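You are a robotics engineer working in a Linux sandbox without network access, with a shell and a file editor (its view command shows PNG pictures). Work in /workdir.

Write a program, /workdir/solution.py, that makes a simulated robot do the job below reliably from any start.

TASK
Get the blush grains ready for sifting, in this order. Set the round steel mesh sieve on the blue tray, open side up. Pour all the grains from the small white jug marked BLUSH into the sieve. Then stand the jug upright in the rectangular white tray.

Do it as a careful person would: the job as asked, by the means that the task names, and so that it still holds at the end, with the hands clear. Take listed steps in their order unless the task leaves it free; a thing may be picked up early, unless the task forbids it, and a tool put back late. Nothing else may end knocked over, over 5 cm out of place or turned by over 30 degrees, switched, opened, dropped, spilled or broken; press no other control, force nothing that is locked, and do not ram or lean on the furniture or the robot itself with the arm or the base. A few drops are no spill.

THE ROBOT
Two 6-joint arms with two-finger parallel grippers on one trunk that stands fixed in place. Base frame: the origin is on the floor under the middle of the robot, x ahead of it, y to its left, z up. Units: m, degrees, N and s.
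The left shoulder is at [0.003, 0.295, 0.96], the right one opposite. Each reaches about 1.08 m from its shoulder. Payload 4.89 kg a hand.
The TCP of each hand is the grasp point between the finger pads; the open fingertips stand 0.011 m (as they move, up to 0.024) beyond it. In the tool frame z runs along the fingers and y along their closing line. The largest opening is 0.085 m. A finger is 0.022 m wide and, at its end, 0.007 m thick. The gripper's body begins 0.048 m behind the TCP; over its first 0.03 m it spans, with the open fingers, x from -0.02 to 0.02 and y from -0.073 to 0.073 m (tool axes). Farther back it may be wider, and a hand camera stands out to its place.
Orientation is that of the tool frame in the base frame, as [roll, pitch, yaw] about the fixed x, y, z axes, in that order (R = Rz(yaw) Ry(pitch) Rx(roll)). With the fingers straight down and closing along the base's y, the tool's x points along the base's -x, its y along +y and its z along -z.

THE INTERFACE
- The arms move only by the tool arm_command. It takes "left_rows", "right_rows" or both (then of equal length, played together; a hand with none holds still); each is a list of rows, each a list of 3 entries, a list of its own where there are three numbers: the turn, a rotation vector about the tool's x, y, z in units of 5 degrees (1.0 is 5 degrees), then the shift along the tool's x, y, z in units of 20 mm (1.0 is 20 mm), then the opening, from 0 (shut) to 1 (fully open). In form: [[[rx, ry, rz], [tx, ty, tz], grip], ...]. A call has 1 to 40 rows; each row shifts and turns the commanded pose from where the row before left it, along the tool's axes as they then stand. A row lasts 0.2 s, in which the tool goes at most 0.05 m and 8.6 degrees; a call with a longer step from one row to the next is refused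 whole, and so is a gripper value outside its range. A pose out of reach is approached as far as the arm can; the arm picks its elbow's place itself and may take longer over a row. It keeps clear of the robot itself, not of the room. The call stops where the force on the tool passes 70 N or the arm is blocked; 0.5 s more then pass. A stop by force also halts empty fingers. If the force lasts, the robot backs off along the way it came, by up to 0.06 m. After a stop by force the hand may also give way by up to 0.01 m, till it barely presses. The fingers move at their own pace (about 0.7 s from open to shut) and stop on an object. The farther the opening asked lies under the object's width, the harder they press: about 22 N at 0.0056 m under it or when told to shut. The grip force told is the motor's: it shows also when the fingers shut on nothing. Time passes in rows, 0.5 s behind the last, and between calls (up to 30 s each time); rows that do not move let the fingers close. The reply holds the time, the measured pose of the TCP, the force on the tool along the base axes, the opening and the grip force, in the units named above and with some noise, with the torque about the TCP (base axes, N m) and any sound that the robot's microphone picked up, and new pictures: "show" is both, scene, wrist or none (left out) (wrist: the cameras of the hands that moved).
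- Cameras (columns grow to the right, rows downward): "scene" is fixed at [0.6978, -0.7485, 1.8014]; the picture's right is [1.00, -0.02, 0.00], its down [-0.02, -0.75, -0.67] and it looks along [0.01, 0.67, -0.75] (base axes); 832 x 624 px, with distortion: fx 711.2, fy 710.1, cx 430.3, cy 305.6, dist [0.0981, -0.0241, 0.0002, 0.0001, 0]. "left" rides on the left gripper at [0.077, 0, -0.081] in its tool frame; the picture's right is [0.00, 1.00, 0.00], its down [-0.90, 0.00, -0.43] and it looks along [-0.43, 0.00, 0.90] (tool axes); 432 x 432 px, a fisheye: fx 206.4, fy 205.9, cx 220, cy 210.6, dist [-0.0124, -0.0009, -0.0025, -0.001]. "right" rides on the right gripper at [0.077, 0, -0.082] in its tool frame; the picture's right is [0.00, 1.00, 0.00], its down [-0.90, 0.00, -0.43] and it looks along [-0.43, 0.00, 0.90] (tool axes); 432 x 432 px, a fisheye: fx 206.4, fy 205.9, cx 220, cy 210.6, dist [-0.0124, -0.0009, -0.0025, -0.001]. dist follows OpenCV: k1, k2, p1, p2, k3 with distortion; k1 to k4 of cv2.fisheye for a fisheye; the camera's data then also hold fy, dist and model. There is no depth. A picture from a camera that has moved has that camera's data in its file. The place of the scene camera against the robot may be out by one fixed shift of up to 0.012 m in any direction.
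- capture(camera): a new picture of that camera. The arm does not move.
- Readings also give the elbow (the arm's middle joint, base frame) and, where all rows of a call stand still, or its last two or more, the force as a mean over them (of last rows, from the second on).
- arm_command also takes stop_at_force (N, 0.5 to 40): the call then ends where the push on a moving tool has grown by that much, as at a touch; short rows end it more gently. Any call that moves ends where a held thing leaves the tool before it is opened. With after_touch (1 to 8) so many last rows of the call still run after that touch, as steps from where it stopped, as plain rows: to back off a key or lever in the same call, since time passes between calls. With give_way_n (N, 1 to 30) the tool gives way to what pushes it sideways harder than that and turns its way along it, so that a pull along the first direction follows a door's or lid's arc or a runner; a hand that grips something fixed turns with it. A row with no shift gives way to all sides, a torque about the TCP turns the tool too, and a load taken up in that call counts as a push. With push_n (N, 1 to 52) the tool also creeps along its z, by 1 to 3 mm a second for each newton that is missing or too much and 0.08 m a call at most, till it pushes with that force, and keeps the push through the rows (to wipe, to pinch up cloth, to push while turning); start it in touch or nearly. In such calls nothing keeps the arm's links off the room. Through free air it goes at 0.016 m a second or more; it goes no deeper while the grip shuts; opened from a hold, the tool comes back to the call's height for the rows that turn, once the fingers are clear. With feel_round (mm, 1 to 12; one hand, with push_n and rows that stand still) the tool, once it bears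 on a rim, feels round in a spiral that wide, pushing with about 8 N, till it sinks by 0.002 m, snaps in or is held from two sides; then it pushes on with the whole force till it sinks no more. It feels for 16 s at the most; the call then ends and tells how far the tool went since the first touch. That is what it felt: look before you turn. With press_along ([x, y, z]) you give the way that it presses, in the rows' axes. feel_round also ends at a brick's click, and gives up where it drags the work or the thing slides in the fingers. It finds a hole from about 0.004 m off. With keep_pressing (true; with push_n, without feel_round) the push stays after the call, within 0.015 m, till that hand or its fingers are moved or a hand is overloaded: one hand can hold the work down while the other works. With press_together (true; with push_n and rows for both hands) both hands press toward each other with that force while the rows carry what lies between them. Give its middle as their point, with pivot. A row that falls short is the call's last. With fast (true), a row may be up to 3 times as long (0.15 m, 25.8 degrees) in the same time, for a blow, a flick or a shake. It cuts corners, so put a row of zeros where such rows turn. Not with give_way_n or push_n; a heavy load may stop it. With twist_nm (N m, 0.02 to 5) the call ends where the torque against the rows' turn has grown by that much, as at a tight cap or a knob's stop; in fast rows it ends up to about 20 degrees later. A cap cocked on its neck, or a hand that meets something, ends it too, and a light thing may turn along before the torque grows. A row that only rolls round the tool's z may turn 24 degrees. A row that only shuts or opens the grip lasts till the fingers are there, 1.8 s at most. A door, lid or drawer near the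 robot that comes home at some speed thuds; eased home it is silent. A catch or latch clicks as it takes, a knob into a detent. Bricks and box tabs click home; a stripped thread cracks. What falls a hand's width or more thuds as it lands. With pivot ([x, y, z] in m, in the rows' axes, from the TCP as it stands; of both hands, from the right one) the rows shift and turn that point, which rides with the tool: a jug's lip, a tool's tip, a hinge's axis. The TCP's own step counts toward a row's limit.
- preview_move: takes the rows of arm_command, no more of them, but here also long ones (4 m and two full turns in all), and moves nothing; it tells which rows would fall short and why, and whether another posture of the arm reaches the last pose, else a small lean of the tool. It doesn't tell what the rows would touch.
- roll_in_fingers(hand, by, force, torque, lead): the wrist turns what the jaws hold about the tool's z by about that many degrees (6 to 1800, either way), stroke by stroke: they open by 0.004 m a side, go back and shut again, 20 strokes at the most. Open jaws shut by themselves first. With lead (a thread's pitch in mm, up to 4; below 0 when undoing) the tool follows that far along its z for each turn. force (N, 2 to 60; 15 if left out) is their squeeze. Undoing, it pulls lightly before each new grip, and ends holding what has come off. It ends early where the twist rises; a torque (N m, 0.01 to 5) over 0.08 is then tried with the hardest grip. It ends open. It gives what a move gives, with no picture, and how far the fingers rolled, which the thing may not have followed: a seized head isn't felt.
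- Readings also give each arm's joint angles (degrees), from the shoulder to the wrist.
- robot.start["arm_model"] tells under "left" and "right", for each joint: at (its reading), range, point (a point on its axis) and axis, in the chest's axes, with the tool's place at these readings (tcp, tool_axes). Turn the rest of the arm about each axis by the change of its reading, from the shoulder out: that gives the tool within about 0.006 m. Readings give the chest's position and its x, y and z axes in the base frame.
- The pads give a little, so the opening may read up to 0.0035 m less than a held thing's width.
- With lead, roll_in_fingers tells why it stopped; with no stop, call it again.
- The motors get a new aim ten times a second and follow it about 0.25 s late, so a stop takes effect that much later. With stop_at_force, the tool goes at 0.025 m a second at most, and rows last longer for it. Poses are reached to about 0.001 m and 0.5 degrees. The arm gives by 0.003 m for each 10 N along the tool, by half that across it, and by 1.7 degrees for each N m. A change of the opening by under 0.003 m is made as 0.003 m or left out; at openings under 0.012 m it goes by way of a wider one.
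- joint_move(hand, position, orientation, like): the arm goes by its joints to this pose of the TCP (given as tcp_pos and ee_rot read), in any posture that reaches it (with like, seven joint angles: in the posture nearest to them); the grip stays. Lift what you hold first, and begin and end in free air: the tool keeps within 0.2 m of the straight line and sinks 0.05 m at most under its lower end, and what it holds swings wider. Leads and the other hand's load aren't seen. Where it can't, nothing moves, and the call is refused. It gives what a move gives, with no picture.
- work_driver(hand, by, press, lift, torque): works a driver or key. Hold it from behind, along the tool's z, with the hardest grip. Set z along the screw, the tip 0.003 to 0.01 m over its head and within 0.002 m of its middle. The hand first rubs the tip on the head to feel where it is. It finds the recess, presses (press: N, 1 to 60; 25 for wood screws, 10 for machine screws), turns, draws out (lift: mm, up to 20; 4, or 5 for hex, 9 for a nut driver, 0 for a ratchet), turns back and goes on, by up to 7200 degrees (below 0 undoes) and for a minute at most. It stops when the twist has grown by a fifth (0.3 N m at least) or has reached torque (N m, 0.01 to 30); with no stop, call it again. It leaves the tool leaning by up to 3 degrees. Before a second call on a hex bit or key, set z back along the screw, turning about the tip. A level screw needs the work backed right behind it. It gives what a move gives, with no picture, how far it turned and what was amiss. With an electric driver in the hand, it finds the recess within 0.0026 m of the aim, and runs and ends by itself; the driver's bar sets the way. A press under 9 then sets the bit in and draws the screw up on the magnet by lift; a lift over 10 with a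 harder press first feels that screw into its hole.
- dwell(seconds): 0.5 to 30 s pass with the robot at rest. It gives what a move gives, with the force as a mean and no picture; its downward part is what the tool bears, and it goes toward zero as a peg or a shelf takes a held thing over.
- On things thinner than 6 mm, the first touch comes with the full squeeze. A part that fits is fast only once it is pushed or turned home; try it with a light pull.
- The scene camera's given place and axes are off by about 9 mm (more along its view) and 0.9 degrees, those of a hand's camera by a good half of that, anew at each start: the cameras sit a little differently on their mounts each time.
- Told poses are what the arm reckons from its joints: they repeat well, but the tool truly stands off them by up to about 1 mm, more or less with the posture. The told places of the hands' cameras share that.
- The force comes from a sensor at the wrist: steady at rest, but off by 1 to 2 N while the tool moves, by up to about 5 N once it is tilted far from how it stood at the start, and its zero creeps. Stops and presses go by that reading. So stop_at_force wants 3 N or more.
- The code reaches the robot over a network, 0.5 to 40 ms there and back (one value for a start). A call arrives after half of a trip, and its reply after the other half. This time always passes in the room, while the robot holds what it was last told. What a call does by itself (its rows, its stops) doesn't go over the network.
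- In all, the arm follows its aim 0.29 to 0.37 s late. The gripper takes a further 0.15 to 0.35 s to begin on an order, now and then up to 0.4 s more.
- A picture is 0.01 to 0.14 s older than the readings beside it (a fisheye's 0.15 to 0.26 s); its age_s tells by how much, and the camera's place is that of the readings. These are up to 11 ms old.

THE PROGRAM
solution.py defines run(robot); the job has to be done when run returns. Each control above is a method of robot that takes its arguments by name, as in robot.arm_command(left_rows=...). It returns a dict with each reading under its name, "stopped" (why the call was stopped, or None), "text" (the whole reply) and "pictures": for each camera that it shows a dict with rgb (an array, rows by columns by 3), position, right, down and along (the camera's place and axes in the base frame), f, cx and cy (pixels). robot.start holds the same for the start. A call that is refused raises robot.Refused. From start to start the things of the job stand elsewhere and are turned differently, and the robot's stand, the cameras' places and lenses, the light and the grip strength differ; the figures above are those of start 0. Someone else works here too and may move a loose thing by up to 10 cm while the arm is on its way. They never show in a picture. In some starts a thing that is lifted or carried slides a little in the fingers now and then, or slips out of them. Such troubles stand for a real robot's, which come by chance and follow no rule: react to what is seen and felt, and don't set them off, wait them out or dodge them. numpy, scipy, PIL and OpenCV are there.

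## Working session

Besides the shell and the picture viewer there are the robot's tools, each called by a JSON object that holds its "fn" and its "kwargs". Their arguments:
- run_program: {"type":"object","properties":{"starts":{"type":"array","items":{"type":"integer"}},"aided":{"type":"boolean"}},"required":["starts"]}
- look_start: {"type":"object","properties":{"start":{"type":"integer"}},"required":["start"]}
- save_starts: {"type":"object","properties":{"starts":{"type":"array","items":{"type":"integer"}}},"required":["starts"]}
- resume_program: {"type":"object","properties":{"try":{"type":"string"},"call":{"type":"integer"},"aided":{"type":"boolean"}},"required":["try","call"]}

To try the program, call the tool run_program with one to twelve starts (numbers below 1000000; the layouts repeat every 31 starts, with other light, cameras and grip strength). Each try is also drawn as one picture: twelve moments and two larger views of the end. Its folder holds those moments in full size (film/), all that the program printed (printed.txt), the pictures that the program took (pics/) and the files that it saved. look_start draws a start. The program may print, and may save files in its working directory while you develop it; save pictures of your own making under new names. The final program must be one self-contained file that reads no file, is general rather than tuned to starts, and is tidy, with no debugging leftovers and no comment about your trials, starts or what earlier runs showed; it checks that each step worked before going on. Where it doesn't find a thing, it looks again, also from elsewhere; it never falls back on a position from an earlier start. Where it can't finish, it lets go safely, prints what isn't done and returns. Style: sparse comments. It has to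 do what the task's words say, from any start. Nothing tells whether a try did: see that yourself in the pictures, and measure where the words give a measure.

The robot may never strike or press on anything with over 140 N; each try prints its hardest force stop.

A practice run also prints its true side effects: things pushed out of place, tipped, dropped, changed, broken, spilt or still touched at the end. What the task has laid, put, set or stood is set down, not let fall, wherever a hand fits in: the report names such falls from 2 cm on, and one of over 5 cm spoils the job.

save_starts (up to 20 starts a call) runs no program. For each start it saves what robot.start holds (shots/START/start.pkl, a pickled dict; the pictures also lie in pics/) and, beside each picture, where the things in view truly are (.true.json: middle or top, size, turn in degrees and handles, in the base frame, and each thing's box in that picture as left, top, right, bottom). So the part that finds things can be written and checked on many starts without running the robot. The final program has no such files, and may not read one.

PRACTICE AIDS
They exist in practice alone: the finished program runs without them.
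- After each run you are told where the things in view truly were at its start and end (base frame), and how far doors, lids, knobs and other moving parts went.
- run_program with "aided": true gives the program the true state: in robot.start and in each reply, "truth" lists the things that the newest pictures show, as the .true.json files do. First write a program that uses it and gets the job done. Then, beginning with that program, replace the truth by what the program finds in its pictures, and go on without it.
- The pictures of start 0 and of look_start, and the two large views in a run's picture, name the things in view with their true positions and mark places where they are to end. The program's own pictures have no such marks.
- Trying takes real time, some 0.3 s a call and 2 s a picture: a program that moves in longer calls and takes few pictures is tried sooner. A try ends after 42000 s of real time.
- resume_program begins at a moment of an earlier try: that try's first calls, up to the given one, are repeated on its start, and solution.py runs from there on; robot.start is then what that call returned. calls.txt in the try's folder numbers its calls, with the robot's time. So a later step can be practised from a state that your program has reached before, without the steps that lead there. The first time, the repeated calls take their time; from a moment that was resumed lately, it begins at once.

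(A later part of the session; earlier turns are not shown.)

```bash
cd /workdir && ls dev tmp runs | head -120 && wc -l dev/p*.py && cat dev/p1_base.py
```

```text
dev:
ba.py
core0.py
dims.py
explore1.py
explore2.py
explore3.py
explore4.py
fingers.py
fingers2.py
kin.py
p1_base.py
p2a_view.py
p2b_models.py
p2c_map.py
p2d_eyes.py
p3_plan.py
p4_body.py
surv.py
test_plan.py
truthfit.py
util.py
vis.py

runs:
003_start0
004_start0
005_start5
006_start0
006_start1
006_start4
007_start0
007_start10
007_start11
007_start13
007_start14
007_start15
007_start16
007_start17
007_start3
007_start7
007_start8
007_start9
008_start2
008_start6
009_start2
009_start6
010_start12
010_start18
010_start19
010_start20
010_start21
010_start22
010_start23
010_start24
010_start28
010_start29
010_start5
010_start7

tmp:
a.png
m0.png
m1.png
m2.png
m3.png
maps.pkl
mounts.pkl
mounts2.pkl
mounts3.pkl
mountsf.pkl
seg0.npy
seg1.npy
seg2.npy
seg3.npy
  154 dev/p1_base.py
  173 dev/p2a_view.py
  127 dev/p2b_models.py
   52 dev/p2c_map.py
  112 dev/p2d_eyes.py
  231 dev/p3_plan.py
   64 dev/p4_body.py
  913 total
"""Set the sieve on the blue tray, pour the jug's grains into it, stand the jug in the white tray."""
import copy
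import itertools

import cv2
import numpy as np
from scipy import ndimage
from scipy.spatial.transform import Rotation, Slerp

UP = np.array([0.0, 0.0, 1.0])
SIDES = ("left", "right")

BENCH_HEIGHT = 0.88
SIEVE_RADIUS, SIEVE_HEIGHT, SIEVE_WALL = 0.1, 0.05, 0.003
JUG_RADIUS, JUG_HEIGHT, JUG_FOOT_RADIUS = 0.03, 0.08, 0.0275
LIP = np.array([0.038, 0.0, JUG_HEIGHT])  # jug frame: origin under the axis, x toward the spout
HANDLE_GRIP = np.array([-0.062, 0.0, 0.062])
HANDLE_RADIUS = 0.006
TRAYS = {"blue": (0.231, 0.181, 0.05), "white": (0.212, 0.172, 0.04)}
TRAY_FLOOR, TRAY_CORNER, TRAY_LIP = 0.004, 0.016, 0.0085
CLUTTER_HEIGHT = 0.105
APPROACH, LIFT = 0.07, 0.125
POUR_ANGLE = 125.0


class Trouble(Exception):
    """A step went wrong; the job looks again and retries."""


# ---------------------------------------------------------------- geometry

def rot(axis, degrees):
    return Rotation.from_rotvec(np.multiply.outer(np.radians(degrees), np.asarray(axis, float))).as_matrix()


def frame(R, p):
    R, p = np.asarray(R, float), np.asarray(p, float)
    T = np.zeros(np.broadcast_shapes(R.shape[:-2], p.shape[:-1]) + (4, 4))
    T[..., :3, :3], T[..., :3, 3], T[..., 3, 3] = R, p, 1.0
    return T


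def apply(T, points):
    return np.asarray(points) @ np.swapaxes(T[..., :3, :3], -1, -2) + T[..., None, :3, 3]


def moved(T, shift):
    return frame(T[..., :3, :3], T[..., :3, 3] + shift)


def backed(T, distance):
    return moved(T, -distance * T[:3, 2])


def upright(x, y, z, yaw):
    return frame(rot(UP, yaw), [x, y, z])


def heading(degrees):
    a = np.radians(degrees)
    return np.stack([np.cos(a), np.sin(a), 0 * a], -1)


def bearing(v):
    return np.degrees(np.arctan2(v[1], v[0]))


def wrap(degrees):
    return (degrees + 180.0) % 360.0 - 180.0


def lean(T):
    return np.degrees(np.arccos(np.clip(T[2, 2], -1, 1)))


def apart(A, B):
    """Distance and angle between two poses."""
    turn = Rotation.from_matrix(A[:3, :3].T @ B[:3, :3]).magnitude()
    return np.linalg.norm(A[:3, 3] - B[:3, 3]), np.degrees(turn)


def tool_axes(azimuth, tilt=0.0, camera_ahead=False):
    """Fingers down and leaning by `tilt` toward `azimuth`, closing across that direction."""
    R = rot(UP, azimuth) @ rot([0, 1, 0], 180.0 - tilt)
    return R @ rot(UP, 180.0) if camera_ahead else R


def line(*stops, n=8):
    """Poses along straight legs through the stops."""
    stops = np.array(stops)
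    return sample(stops, np.linspace(0, len(stops) - 1, n * (len(stops) - 1) + 1))


def sample(path, at):
    index = np.arange(len(path))
    at = np.clip(at, 0, index[-1])
    R = Slerp(index, Rotation.from_matrix(path[:, :3, :3]))(at).as_matrix()
    return frame(R, np.stack([np.interp(at, index, path[:, k, 3]) for k in range(3)], -1))


class Kinematics:
    """Closed-form kinematics of one arm, elbow up; the left arm is solved as a mirrored right one."""

    def __init__(self, start, side):
        model = start["arm_model"][side]
        p, axes = np.array(model["point"]), np.array(model["axis"])
        self.mirror = np.array([1.0, -1.0 if side == "left" else 1.0, 1.0])
        self.shoulder = np.array(start["chest position"]) + p[0]
        self.upper = np.linalg.norm(np.cross(p[3] - p[1], axes[1]))
        self.fore = np.linalg.norm(np.cross(p[4] - p[3], axes[1]))
        self.offset = abs((p[5] - p[0]) @ axes[1])
        self.wrist = abs((p[6] - p[5]) @ axes[5])
        self.hand = abs((np.array(model["tcp"]) - p[5]) @ axes[6])
        self.limits = np.array(model["range"])[[0, 1, 3, 4, 5, 6]] + [4.0, -4.0]
        self.limits[4] = 22.0, 158.0  # away from the wrist's singular poses

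    def solve(self, poses):
        """Joint angles, spare reach, and the points elbow, forearm's end, wrist 1 and wrist 2."""
        m = self.mirror
        x, z = poses[:, :3, 0] * m, poses[:, :3, 2] * m
        w2 = (poses[:, :3, 3] - self.shoulder) * m - self.hand * z
        flat = np.maximum(np.hypot(w2[:, 0], w2[:, 1]), self.offset + 1e-6)
        q1 = np.arctan2(w2[:, 1], w2[:, 0]) - np.arcsin(self.offset / flat)
        h = heading(np.degrees(q1))
        n = np.cross(UP, h)
        q5 = np.arccos(np.clip((z * n).sum(1), -1, 1))
        e = np.cross(z, n) / np.maximum(np.sin(q5), 1e-9)[:, None]
        q6 = np.arctan2((np.cross(x, e) * z).sum(1), -(e * x).sum(1))
        w1 = w2 - self.wrist * e
        out, up = (w1 * h).sum(1), w1[:, 2]
        span = np.hypot(out, up)
        q3 = np.arccos(np.clip((span ** 2 - self.upper ** 2 - self.fore ** 2) / (2 * self.upper * self.fore), -1, 1))
        q2 = np.arctan2(out, up) - np.arctan2(self.fore * np.sin(q3), self.upper + self.fore * np.cos(q3))
        q4 = q2 + q3 + np.pi / 2 - np.arctan2((e * h).sum(1), e[:, 2])
        q = np.degrees(np.stack([q1, q2, q3, q4, q5, q6], -1))
        q[:, 3] = 100 + wrap(q[:, 3] - 100)
        elbow = self.upper * (np.sin(q2)[:, None] * h + np.cos(q2)[:, None] * UP)
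        points = np.stack([elbow, w1 - self.offset * n, w1, w2], 1) * m + self.shoulder
        return q, self.upper + self.fore - span, points

    def poses(self, q):
        h = heading(q[:, 0])
        n = np.cross(UP, h)
        _, q2, q3, q4, q5, q6 = np.radians(q).T[:, :, None]

        def link(a):
            return np.sin(a) * h + np.cos(a) * UP

        e = link(q2 + q3 - q4 + np.pi / 2)
        z = np.sin(q5) * np.cross(n, e) + np.cos(q5) * n
        x = -np.cos(q6) * e - np.sin(q6) * np.cross(z, e)
        p = self.upper * link(q2) + self.fore * link(q2 + q3) + self.offset * n + self.wrist * e + self.hand * z
        x, z = x * self.mirror, z * self.mirror
        return frame(np.stack([x, np.cross(z, x), z], -1), p * self.mirror + self.shoulder)
```

```bash
cd /workdir && cat dev/p2a_view.py dev/p2b_models.py
```

```text
# ---------------------------------------------------------------- pictures

def read(image, uv):
    uv = np.asarray(uv, np.float32)
    return cv2.remap(image, uv[..., 0], uv[..., 1], cv2.INTER_LINEAR)


def disc(radius):
    return cv2.getStructuringElement(cv2.MORPH_ELLIPSE, (2 * radius + 1,) * 2)


def edge_quality(gx, gy, nx, ny):
    """How clear an edge with this normal is (0 to 1), its strength, and the rise in brightness across it."""
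    across, along = gx * nx + gy * ny, gx * ny - gy * nx
    power = (across ** 2).mean(2)
    strength = np.sqrt(power)
    quality = strength / (strength + 0.015) * (power / (power + (along ** 2).mean(2) + 1e-5)) ** 3
    return quality, strength, across.sum(2)


class View:
    """A hand camera's picture, with its edges and the part that the hand doesn't hide."""

    def __init__(self, picture, tool, opening, mount=np.eye(4)):
        self.lens = [picture[k] for k in ("f", "fy", "cx", "cy", "dist")]
        axes = Rotation.from_matrix(np.array([picture[k] for k in ("right", "down", "along")]).T).as_matrix()
        self.camera = frame(axes, picture["position"]) @ mount
        self.eye, self.tool = self.camera[:3, 3], tool
        self.rgb = np.asarray(picture["rgb"], np.float32)
        tone = cv2.GaussianBlur(np.log(self.rgb + 30), (0, 0), 0.8)
        self.gx, self.gy = (cv2.Sobel(tone, cv2.CV_32F, *d, scale=1 / 8) for d in ((1, 0), (0, 1)))
        self.lit = np.zeros(tone.shape[:2], np.uint8)
        cv2.circle(self.lit, (round(picture["cx"]), round(picture["cy"])), round(picture["f"] * 1.015), 1, -1)
        self.lit[[0, 1, -2, -1]] = self.lit[:, [0, 1, -2, -1]] = 0
        self.open = self.lit.copy()
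        for corners in hand_boxes(opening):
            self.open &= 1 - self.shape(apply(tool, corners), 3)
        turns = heading(np.arange(12) * 15.0)
        self.field = np.array([cv2.dilate(edge_quality(self.gx, self.gy, c, s)[0] * self.open, disc(2))
                               for c, s, _ in turns.astype(np.float32)])

    def project(self, points):
        fx, fy, cx, cy, k = self.lens
        x, y, z = np.moveaxis((points - self.eye) @ self.camera[:3, :3], -1, 0)
        r = np.hypot(x, y) + 1e-12
        a = np.arctan2(r, z)
        a2 = np.minimum(a * a, 2.0)
        s = a * (1 + a2 * (k[0] + a2 * (k[1] + a2 * (k[2] + a2 * k[3])))) / r
        return np.stack([fx * x * s + cx, fy * y * s + cy], -1)

    def shape(self, points, grow=0):
        """Mask of a convex body, given by points on it."""
        points = np.asarray(points)
        pairs = (points[:, None] + points[None]).reshape(-1, 3) / 2 if len(points) < 12 else points
        hull = cv2.convexHull(np.round(self.project(pairs)).astype(np.int32))
        mask = cv2.fillConvexPoly(np.zeros_like(self.lit), hull, 1)
        return cv2.dilate(mask, disc(grow))

    def behind(self, bodies):
        """The same view without what these bodies hide."""
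        view = copy.copy(self)
        for points in bodies:
            view.open = view.open & (1 - self.shape(points, 3))
        return view

    def sees(self, points):
        return read(self.open, self.project(points)[None])[0] > 0

    def outline(self, model, pose):
        """A model's edge points that are in view: in space, in the picture, their normals and contrasts."""
        edges = model(apply(np.linalg.inv(pose), self.eye)[0])
        points = apply(pose, edges[:, :3])
        uv = self.project(points)
        along, out = (self.project(points + 1e-4 * edges[:, k:k + 3] @ pose[:3, :3].T) - uv for k in (3, 6))
        normal = along[:, ::-1] * [1, -1] / (np.linalg.norm(along, axis=1, keepdims=True) + 1e-12)
        normal *= np.where((normal * out).sum(1) < 0, -1, 1)[:, None]
        keep = self.sees(points)
        return points[keep], uv[keep], normal[keep], edges[keep, 9]

    def nearest_edges(self, uv, normal, contrast, reach):
        """Offset (pixels) to the best edge along each normal, and how good that edge is (0 to 1)."""
        offsets = np.arange(-reach - 0.5, reach + 0.6, 0.5)
        at = uv[:, None] + offsets[:, None] * normal[:, None]
        quality, strength, rise = edge_quality(read(self.gx, at), read(self.gy, at), *normal.T[:, :, None, None])
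        quality *= np.where(rise * contrast[:, None] < 0, 0.4, 1.0)
        a, b, c = strength[:, :-2], strength[:, 1:-1], strength[:, 2:]
        place = offsets[1:-1] + 0.25 * (c - a) / np.maximum(2 * b - a - c, 1e-9)
        quality = np.where((b >= a) & (b > c), quality[:, 1:-1], 0) * np.exp(-0.5 * (offsets[1:-1] / reach) ** 2)
        best = np.arange(len(uv)), quality.argmax(1)
        return np.where(quality[best] > 0, place[best], 0), quality[best]

    def match(self, model, pose):
        _, uv, normal, contrast = self.outline(model, pose)
        return self.nearest_edges(uv, normal, contrast, 1.5)[1] if len(uv) else np.zeros(0)

    def rough_match(self, point_sets, normal):
        uv = np.round(self.project(point_sets)).astype(int)
        u, v = (np.clip(uv[..., k], 0, self.field.shape[2 - k] - 1) for k in (0, 1))
        return self.field[np.round(bearing(normal.T) / 15).astype(int) % 12, v, u].sum(1)

    def colours(self, points):
        uv = self.project(points)[None]
        return read(self.rgb, uv)[0][read(self.open, uv)[0] > 0]


def hand_boxes(opening):
    half = opening / 2
    ahead = 0.0135 * np.sqrt(max(1 - (half / 0.0425) ** 2.6, 0))
    boxes = [itertools.product((-0.021, 0.021), (-0.036, 0.036), (-0.085, -0.047))]
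    for s in (-1, 1):
        boxes.append(itertools.product((-0.011, 0.011), (s * half, s * (half + 0.012)), (ahead - 0.03, ahead + 0.011)))
        boxes.append([(x, s * y, z) for x in (-0.02, 0.02) for y, z in (
            (half + 0.001, ahead - 0.027), (half + 0.03, ahead - 0.028), (0.5 * half + 0.06, -0.075), (0.006, -0.075))])
    return [np.array(list(box)) for box in boxes]


def nudges(about, changes):
    """Base-frame motions that shift and turn (m, radians) along the axes of the frame `about`."""
    changes = np.asarray(changes)
    return about @ frame(Rotation.from_rotvec(changes[..., 3:]).as_matrix(), changes[..., :3]) @ np.linalg.inv(about)


def fit(views, model, pose, spread, about=None, reaches=(8, 5, 3, 2, 2)):
    """Pulls a model's edges onto those in the pictures. `spread` says how far it may shift along and turn about
    the axes of `about` (m, degrees). Gives the pose and the mean quality of its edges."""
    about = frame(np.eye(3), pose[:3, 3]) if about is None else about
    axes, scale = about[:3, :3], np.r_[spread[:3], np.radians(spread[3:])]
    start, change = pose, np.zeros(6)
    for reach in reaches:
        pivot = apply(about, change[:3] * scale[:3])
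        rows, offsets, weights = [], [], []
        for view in views:
            points, uv, normal, contrast = view.outline(model, pose)
            if len(points) < 8:
                continue
            offset, quality = view.nearest_edges(uv, normal, contrast, reach)
            slope = np.stack([((view.project(points + 1e-4 * e) - uv) * normal).sum(1) / 1e-4 for e in np.eye(3)], 1)
            rows.append(np.c_[slope @ axes, np.cross(points - pivot, slope) @ axes] * scale)
            offsets.append(offset)
            weights.append(quality ** 2)
        if not rows:
            return pose, 0.0
        A, b, trust = np.vstack(rows), np.concatenate(offsets), np.concatenate(weights) / 2
        step = np.zeros(6)
        for width in (1.0, 0.6, 0.35, 0.25):
            w = trust / (1 + ((b - A @ step) / max(width * reach, 0.6)) ** 2) ** 2
            step = np.linalg.solve((A.T * w) @ A + np.eye(6), (A.T * w) @ b - change)
        change = change + step
        pose = nudges(about, change * scale) @ start
    qualities = np.concatenate([view.match(model, pose) for view in views])
    return pose, qualities.sum() / max(len(qualities), 50)


def scan(views, model, shapes, centres, tile):
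    """Coarse search: tries each shape (a pose at x = y = 0) all over each tile. The tiles' best poses, best first."""
    spots = np.array([[x, y, 0] for x, y in itertools.product((np.arange(13) - 6) * tile / 13, repeat=2)])
    found = []
    for centre in centres:
        middle = centre + shapes[0][:3, 3]
        seen = [view.sees(middle + spots * 0.2 / tile).mean() / np.linalg.norm(middle - view.eye) ** 2 for view in views]
        scores = np.zeros((len(shapes), len(spots)))
        for score, shape in zip(scores, shapes):
            count = 0
            for view in (views[k] for k in np.argsort(seen)[::-1][:2] if seen[k] > 0):
                points, _, normal, _ = (a[::3] for a in view.outline(model, moved(shape, centre)))
                score += view.rough_match(points + spots[:, None], normal)
                count += len(points)
            score /= count + 15
        k, at = np.unravel_index(scores.argmax(), scores.shape)
        found.append((scores.max(), moved(shapes[k], centre + spots[at])))
    return [pose for _, pose in sorted(found, key=lambda f: -f[0])]


# ---------------------------------------------------------------- edge models

# straight edges of one open finger in the tool frame: from, to (mm), and the brighter side
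FINGER_EDGES = np.array([
    [[11.4, 43.7, 3.8], [11.3, 43.7, -24.4], [0, 1, 0]],
    [[-10.5, 42.6, 5.3], [-10.3, 42.5, -24.6], [0, -1, 0]],
    [[6.3, 42.8, 9.9], [-6.8, 42.7, 9.8], [0, 0, 1]],
    [[11.2, 49.3, -7.0], [11.2, 49.2, -26.1], [0, -1, 0]],
    [[17.1, 37.6, -58.6], [17.3, 28.9, -68.8], [0, 1, 0]],
    [[-11.7, 61.4, -47.0], [-12.3, 59.3, -66.2], [0, -1, 0]],
    [[12.0, 73.3, -44.3], [11.2, 72.1, -59.6], [0, 1, 0]],
    [[10.0, 13.8, -49.6], [9.9, 6.8, -49.6], [0, 0, 1]],
    [[9.9, 5.8, -50.1], [9.8, 1.5, -51.3], [0, 0, 1]]])
HANDLE = np.array([[x, 0, z] for x, z in ((-0.034, 0.07), (-0.058, 0.0675), (-0.0665, 0.064), (-0.07, 0.056),
                                          (-0.07, 0.03), (-0.0665, 0.0225), (-0.058, 0.02), (-0.034, 0.02))])


def edge(points, along, out, contrast=0):
    """Edge points with their direction, their outer side, and +1 or -1 if that side is brighter or darker."""
    return np.c_[np.hstack(np.broadcast_arrays(points, along, out)), np.full(len(points), contrast)]


def circle(radius, z, count):
    out = heading(np.arange(count) * 360.0 / count)
    return radius * out + z * UP, np.cross(UP, out), out


def curve(points, count):
    """Evenly spaced points along a polyline, and its direction there."""
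    points = np.asarray(points, float)
    run = np.append(0, np.cumsum(np.linalg.norm(np.diff(points, axis=0), axis=1)))
    marks = np.linspace(0, run[-1], 2 * count + 1)
    dense = np.stack([np.interp(marks, run, c) for c in points.T], -1)
    along = dense[2::2] - dense[:-2:2]
    return dense[1::2], along / np.linalg.norm(along, axis=1, keepdims=True)


def loop(points, count):
    points, along = curve(points, count)
    return points, along, np.cross(along, UP)


def through_mouth(points, eye, radius, top):
    """Whether points in an open cylinder can be seen through its mouth."""
    mouth = points + (eye - points) * ((top - points[:, 2]) / (eye[2] - points[:, 2]))[:, None]
    return (np.hypot(mouth[:, 0], mouth[:, 1]) < radius) & (eye[2] > top)


def tray_rim(name, inset, count):
    centres = np.array([[1, 1, 0], [-1, 1, 0], [-1, -1, 0], [1, -1, 0]]) * (np.array(TRAYS[name]) / 2 - TRAY_CORNER)
    arcs = [c + (TRAY_CORNER - inset) * heading(90.0 * k + np.linspace(0, 90, 7)) for k, c in enumerate(centres)]
    return loop(np.vstack(arcs + [arcs[0][:1]]) + TRAYS[name][2] * UP, count)


def jug_rim(radius, count):
    angles = np.linspace(0, 360, 73)
    spout = (LIP[0] - JUG_RADIUS) * np.clip(1 - np.abs(wrap(angles)) / 36.0, 0, 1) ** 1.6
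    return loop((radius + spout)[:, None] * heading(angles) + JUG_HEIGHT * UP, count)


SIEVE_EDGES = [edge(*circle(SIEVE_RADIUS - SIEVE_WALL, SIEVE_HEIGHT, 96), 1), edge(*circle(SIEVE_RADIUS, SIEVE_HEIGHT, 96)),
               edge(*circle(SIEVE_RADIUS - 0.0005, 0.0, 48)), edge(*circle(SIEVE_RADIUS - 0.0078, 0.0035, 48), -1)]
JUG_EDGES = [edge(*jug_rim(JUG_RADIUS + 0.0007, 48), -1), edge(*jug_rim(JUG_RADIUS - 0.0032, 48), 1),
             edge(*circle(JUG_FOOT_RADIUS - 0.001, 0.0, 36), -1)]
TRAY_EDGES = {name: np.vstack([edge(*tray_rim(name, 0.0, 110), contrast), edge(*tray_rim(name, TRAY_LIP, 60), 1)])
              for name, contrast in (("blue", 0), ("white", -1))}
HANDLE_LINE = curve(HANDLE, 20)


def facing(edges, eye):
    return ((eye - edges[:, :3]) * edges[:, 6:9]).sum(1)


def sieve_model(eye):
    inner, outer, foot, mesh = SIEVE_EDGES
    near = facing(outer, eye) > 0
    return np.vstack([inner[~near], outer[near], foot[facing(foot, eye) > 0.03],
                      mesh[through_mouth(mesh[:, :3], eye, SIEVE_RADIUS - 0.008, SIEVE_HEIGHT)]])


def jug_model(eye):
    outer, inner, foot = JUG_EDGES
    near, flat = facing(outer, eye) > 0, np.hypot(eye[0], eye[1])
    parts = [outer[~near], inner[near]] if eye[2] > JUG_HEIGHT + 0.01 else [outer[near]]
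    parts.append(foot[(facing(foot, eye) > 0.02) & (np.abs(foot[:, 1]) > 0.009) | (eye[2] < 0)])
    slope = (JUG_RADIUS - JUG_FOOT_RADIUS) / JUG_HEIGHT
    tangent = (JUG_FOOT_RADIUS + slope * eye[2]) / max(flat, 1e-6)
    for side in (-1, 1) if tangent < 0.6 else ():
        out = heading(bearing(eye) + side * np.degrees(np.arccos(tangent)))
        parts.append(edge(*curve([(JUG_FOOT_RADIUS + slope * z) * out + z * UP for z in (0.003, 0.07)], 10), out, -1))
    middle, along = HANDLE_LINE
    sight = (eye - middle) / np.linalg.norm(eye - middle, axis=1, keepdims=True)
    across = np.cross(along, sight)
    slant = np.linalg.norm(across, axis=1)
    across /= slant[:, None] + 1e-12
    ray = middle[:, None] + np.linspace(0.005, 0.13, 14)[:, None] * sight[:, None]
    hidden = (np.hypot(ray[..., 0], ray[..., 1]) < JUG_RADIUS + 0.001) & (np.abs(ray[..., 2] - 0.04) < 0.04)
    for side in (-1, 1):
        parts.append(edge(middle + side * HANDLE_RADIUS * across, along, side * across, -1)[~hidden.any(1) & (slant > 0.3)])
    return np.vstack(parts)


MODELS = {"sieve": sieve_model, "jug": jug_model,
          "blue": lambda eye: TRAY_EDGES["blue"], "white": lambda eye: TRAY_EDGES["white"]}


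def find_mount(view):
    """How the camera sits against its told place, from the open fingers; and how well they match."""
    view.open = view.lit
    fingers = np.linalg.inv(view.camera) @ view.tool
    edges = np.vstack([edge(*curve(apply(fingers, e[:2] / 1000), 8), fingers[:3, :3] @ e[2], 1)
                       for e in np.vstack([FINGER_EDGES, FINGER_EDGES * [1, -1, 1]])])

    def model(eye):
        return edges

    points, _, normal, _ = view.outline(model, view.camera)
    shifts = np.array(list(itertools.product(np.linspace(-0.018, 0.018, 19), repeat=3))) @ view.camera[:3, :3].T
    uv = view.project(points + shifts[:, None])
    rise = sum(read(cv2.GaussianBlur(g.mean(2) * view.lit, (0, 0), 1.5), uv) * n
               for g, n in zip((view.gx, view.gy), normal.T))
    best = np.argsort(-(rise / (np.abs(rise) + 0.02)).mean(1))[:3]
    pose, quality = max((fit([view], model, moved(view.camera, shift), [0.006] * 3 + [0.35] * 3, view.camera,
                             (4, 3, 2, 2)) for shift in shifts[best]), key=lambda found: found[1])
    return np.linalg.inv(pose) @ view.camera, quality
```

```bash
cd /workdir && cat dev/p2c_map.py dev/p2d_eyes.py
```

```text
def hull(name, pose):
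    """Points whose convex hull holds the thing."""
    if name == "sieve":
        top = circle(SIEVE_RADIUS, SIEVE_HEIGHT, 32)[0]
    elif name == "jug":
        top = np.vstack([jug_rim(JUG_RADIUS, 24)[0], [[-0.076, y, 0.072] for y in (-HANDLE_RADIUS, HANDLE_RADIUS)]])
    else:
        top = tray_rim(name, 0.0, 48)[0]
    return apply(pose, np.vstack([top, top * [1, 1, 0]]))


def opened(mask, radius):
    return cv2.morphologyEx(mask.astype(np.uint8), cv2.MORPH_OPEN, disc(radius)) > 0


class BenchMap:
    """Where the bench has been seen to be bare: smooth, and joined to the bench round the things of the job."""
    CELL, CORNER, SIZE = 0.003, np.array([0.3, -0.75]), (320, 530)

    def __init__(self, views, things, bench):
        xy = self.CORNER + self.CELL * np.moveaxis(np.indices(self.SIZE), 0, -1)
        points = np.dstack([xy, np.full(self.SIZE, bench)])
        hulls = [hull(name, pose) for name, pose in things.items()]
        rough = np.full(self.SIZE, np.inf)
        for view in views:
            tone = np.log(view.rgb + 30).mean(2)
            detail = np.abs(cv2.GaussianBlur(tone, (0, 0), 1.0) - cv2.GaussianBlur(tone, (0, 0), 2.2))
            uv = view.project(points)
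            seen = read(cv2.erode(view.behind(hulls).open, disc(2)), uv) > 0
            seen &= np.linalg.norm(points - view.eye, axis=-1) < 0.6
            detail = read(cv2.GaussianBlur(detail, (0, 0), 2.0), uv)
            if seen.any():
                usual = max(np.percentile(detail[seen], 30), 0.003)
                rough[seen] = np.minimum(rough, detail / usual)[seen]
        beside = np.min([footprint(name, pose, xy) for name, pose in things.items()], 0)
        smooth = (rough < 2.4) | (beside < 0.018) | (np.isinf(rough) & (beside < 0.06))
        parts = ndimage.label(opened(smooth, 10))[0]
        bare = np.isin(parts, parts[(beside < 0) & (parts > 0)]) | (beside < 0.018)
        bare = ndimage.binary_dilation(bare, iterations=8, mask=opened(smooth, 3))
        first = int(np.median(bare.argmax(0)[bare.any(0)]))
        self.front = self.CORNER[0] + self.CELL * first
        bare[:first + 4] = True
        bare = ~opened(~bare, 4)
        bare[max(first - 7, 0):first + 8] &= bare[first + 8]  # things may reach up to the bench's front edge
        self.distance = (ndimage.distance_transform_edt(bare) - ndimage.distance_transform_edt(~bare)) * self.CELL

    def clutter(self, xy):
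        """Distance from the nearest place where something unknown may stand."""
        cell = np.clip(np.round((xy - self.CORNER) / self.CELL).astype(int), 0, np.array(self.SIZE) - 1)
        return self.distance[cell[..., 0], cell[..., 1]] - 0.003


# ---------------------------------------------------------------- finding things

FLAT = (0.02, 0.02, 1e-5, 1e-3, 1e-3, 15.0)
FREE = (0.02, 0.02, 0.01, 8.0, 8.0, 15.0)
IN_HAND = {"sieve": (0.002, 0.001, 0.004, 2.5, 7.0, 4.0), "jug": (0.004, 0.001, 0.004, 1.0, 9.0, 1.5)}
FOUND = {"sieve": 0.36, "jug": 0.33, "blue": 0.36, "white": 0.4}
WHOLE_BENCH = [np.array([x, y, 0]) for x in np.arange(0.5, 1.15, 0.1) for y in np.arange(-0.6, 0.65, 0.1)]


def standing(name, level):
    yaws = {"sieve": [0], "jug": range(0, 360, 20)}.get(name, range(0, 180, 5))
    return [upright(0, 0, level, yaw) for yaw in yaws]


def fallen(name, level):
    if name == "sieve":
        return [frame(rot(heading(axis), tilt), (level + SIEVE_RADIUS * np.sin(np.radians(tilt))) * UP)
                for tilt in (8, 15, 22, 30) for axis in range(0, 360, 20)]
    return [frame(rot(UP, yaw) @ rot([0, 1, 0], 88) @ rot(UP, roll), (level + JUG_FOOT_RADIUS) * UP)
            for yaw in range(0, 360, 15) for roll in (109, -109)]


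def right_colour(name, pose, views):
    """The share of the thing's rim that has the thing's colour."""
    if name == "sieve":
        return 1.0
    rim = jug_rim(JUG_RADIUS - 0.001, 24)[0] if name == "jug" else tray_rim(name, TRAY_LIP / 2, 60)[0]
    rgb = np.vstack([view.colours(apply(pose, rim)) for view in views])
    blue = (rgb[:, 2] - rgb[:, 0]) / (rgb[:, 2] + rgb[:, 0] + 1) > 0.2
    return (blue == (name == "blue")).sum() / max(len(blue), 1)


class Scene:
    """Where the things of the job are, as the hand cameras have shown them."""

    def __init__(self):
        self.bench, self.things, self.map = BENCH_HEIGHT, {}, None

    def room(self, *without):
        clutter = self.map.clutter if self.map else lambda xy: np.full(xy.shape[:-1], -1.0)
        return Room(self.bench, {k: v for k, v in self.things.items() if k not in without}, clutter)

    def levels(self, name):
        """Heights at which the thing may stand: the bench, the blue tray's rim, the sieve's mesh."""
        rim = self.bench + TRAYS["blue"][2]
        return {"sieve": [self.bench, rim], "jug": [self.bench, rim + 0.004]}.get(name, [self.bench])

    def refine(self, name, pose, views, spread):
        views = [view for view in views if np.linalg.norm(view.eye - pose[:3, 3]) < 0.55]
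        if not views:
            return pose, 0.0
        pose, quality = fit(views, MODELS[name], pose, spread)
        return pose, quality * min(right_colour(name, pose, views) / 0.85, 1.0)

    def settle(self, name, pose, views):
        """Lets a found thing lean as it likes, and stands it flat again if it hardly does."""
        pose, quality = self.refine(name, pose, views, FREE)
        level = min(self.levels(name), key=lambda z: abs(z - pose[2, 3]))
        if "white" in self.things and name == "jug" and footprint("white", self.things["white"], pose[:2, 3]) < 0:
            level = self.bench + TRAY_FLOOR
        if lean(pose) < (4 if name == "sieve" else 7) and abs(level - pose[2, 3]) < 0.01:
            flat, flat_quality = self.refine(name, upright(*pose[:2, 3], level, bearing(pose[:3, 0])), views, FLAT)
            if flat_quality > 0.8 * quality:
                return flat, flat_quality
        return pose, quality

    def locate(self, name, views, centres=WHOLE_BENCH, tile=0.1, held=()):
        """Searches the views for a thing and notes where it is. Tells whether it was found."""
        hiders = ("sieve", "jug") if name in TRAYS else held
        hulls = [hull(other, self.things[other]) for other in hiders if other in self.things]
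        masked = [view.behind(hulls) for view in views]
        last = self.things.get(name)
        best = (None, 0.0) if last is None else self.refine(name, last, masked, FLAT if lean(last) < 1 else FREE)
        families = [(standing(name, level), FLAT) for level in self.levels(name)]
        if name not in TRAYS:
            families += [(fallen(name, level), FREE) for level in self.levels(name)[:2 if name == "jug" else 1]]
        for shapes, spread in families:
            if best[1] > (0.65 if name in TRAYS else 0.55):
                break
            tries = [self.refine(name, pose, masked, spread) for pose in scan(views, MODELS[name], shapes, centres, tile)[:8]]
            best = max([best] + tries, key=lambda found: found[1])
        if name not in TRAYS and best[1] > 0.2:
            best = self.settle(name, best[0], masked)
        self.quality = best[1]
        if best[1] < FOUND[name]:
            return False
        self.things[name] = best[0]
        return True

    def track(self, name, view, held=()):
        """Looks for a thing in one near picture, round its last place."""
        x, y, z = self.things[name][:3, 3]
        tile = np.clip(0.3 * np.linalg.norm(view.eye - [x, y, z + 0.05]), 0.045, 0.1)
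        steps = tile * np.arange(-round(0.12 / tile), round(0.12 / tile) + 1)
        return self.locate(name, [view], [np.array([x + a, y + b, 0]) for a in steps for b in steps], tile, held)

    def in_hand(self, name, view, hold):
        """Measures how a thing sits in the fingers now (the tool's pose in its frame); None if it is gone."""
        model, pose, spread = MODELS[name], view.tool @ np.linalg.inv(hold), IN_HAND[name]
        scale = np.r_[spread[:3], np.radians(spread[3:])]
        slides = nudges(view.tool, np.random.default_rng(0).normal(size=(4000, 6)) * scale)
        points, _, normal, _ = (a[::2] for a in view.outline(model, pose))
        best = np.argsort(-view.rough_match(apply(slides, points), normal))[:6]
        pose, quality = max((fit([view], model, start, spread, view.tool, (5, 3, 2, 2)) for start in [pose, *(slides[best] @ pose)]),
                            key=lambda found: found[1])
        self.quality = quality
        if quality < FOUND[name]:
            return None
        self.things[name] = pose
        return np.linalg.inv(pose) @ view.tool
```

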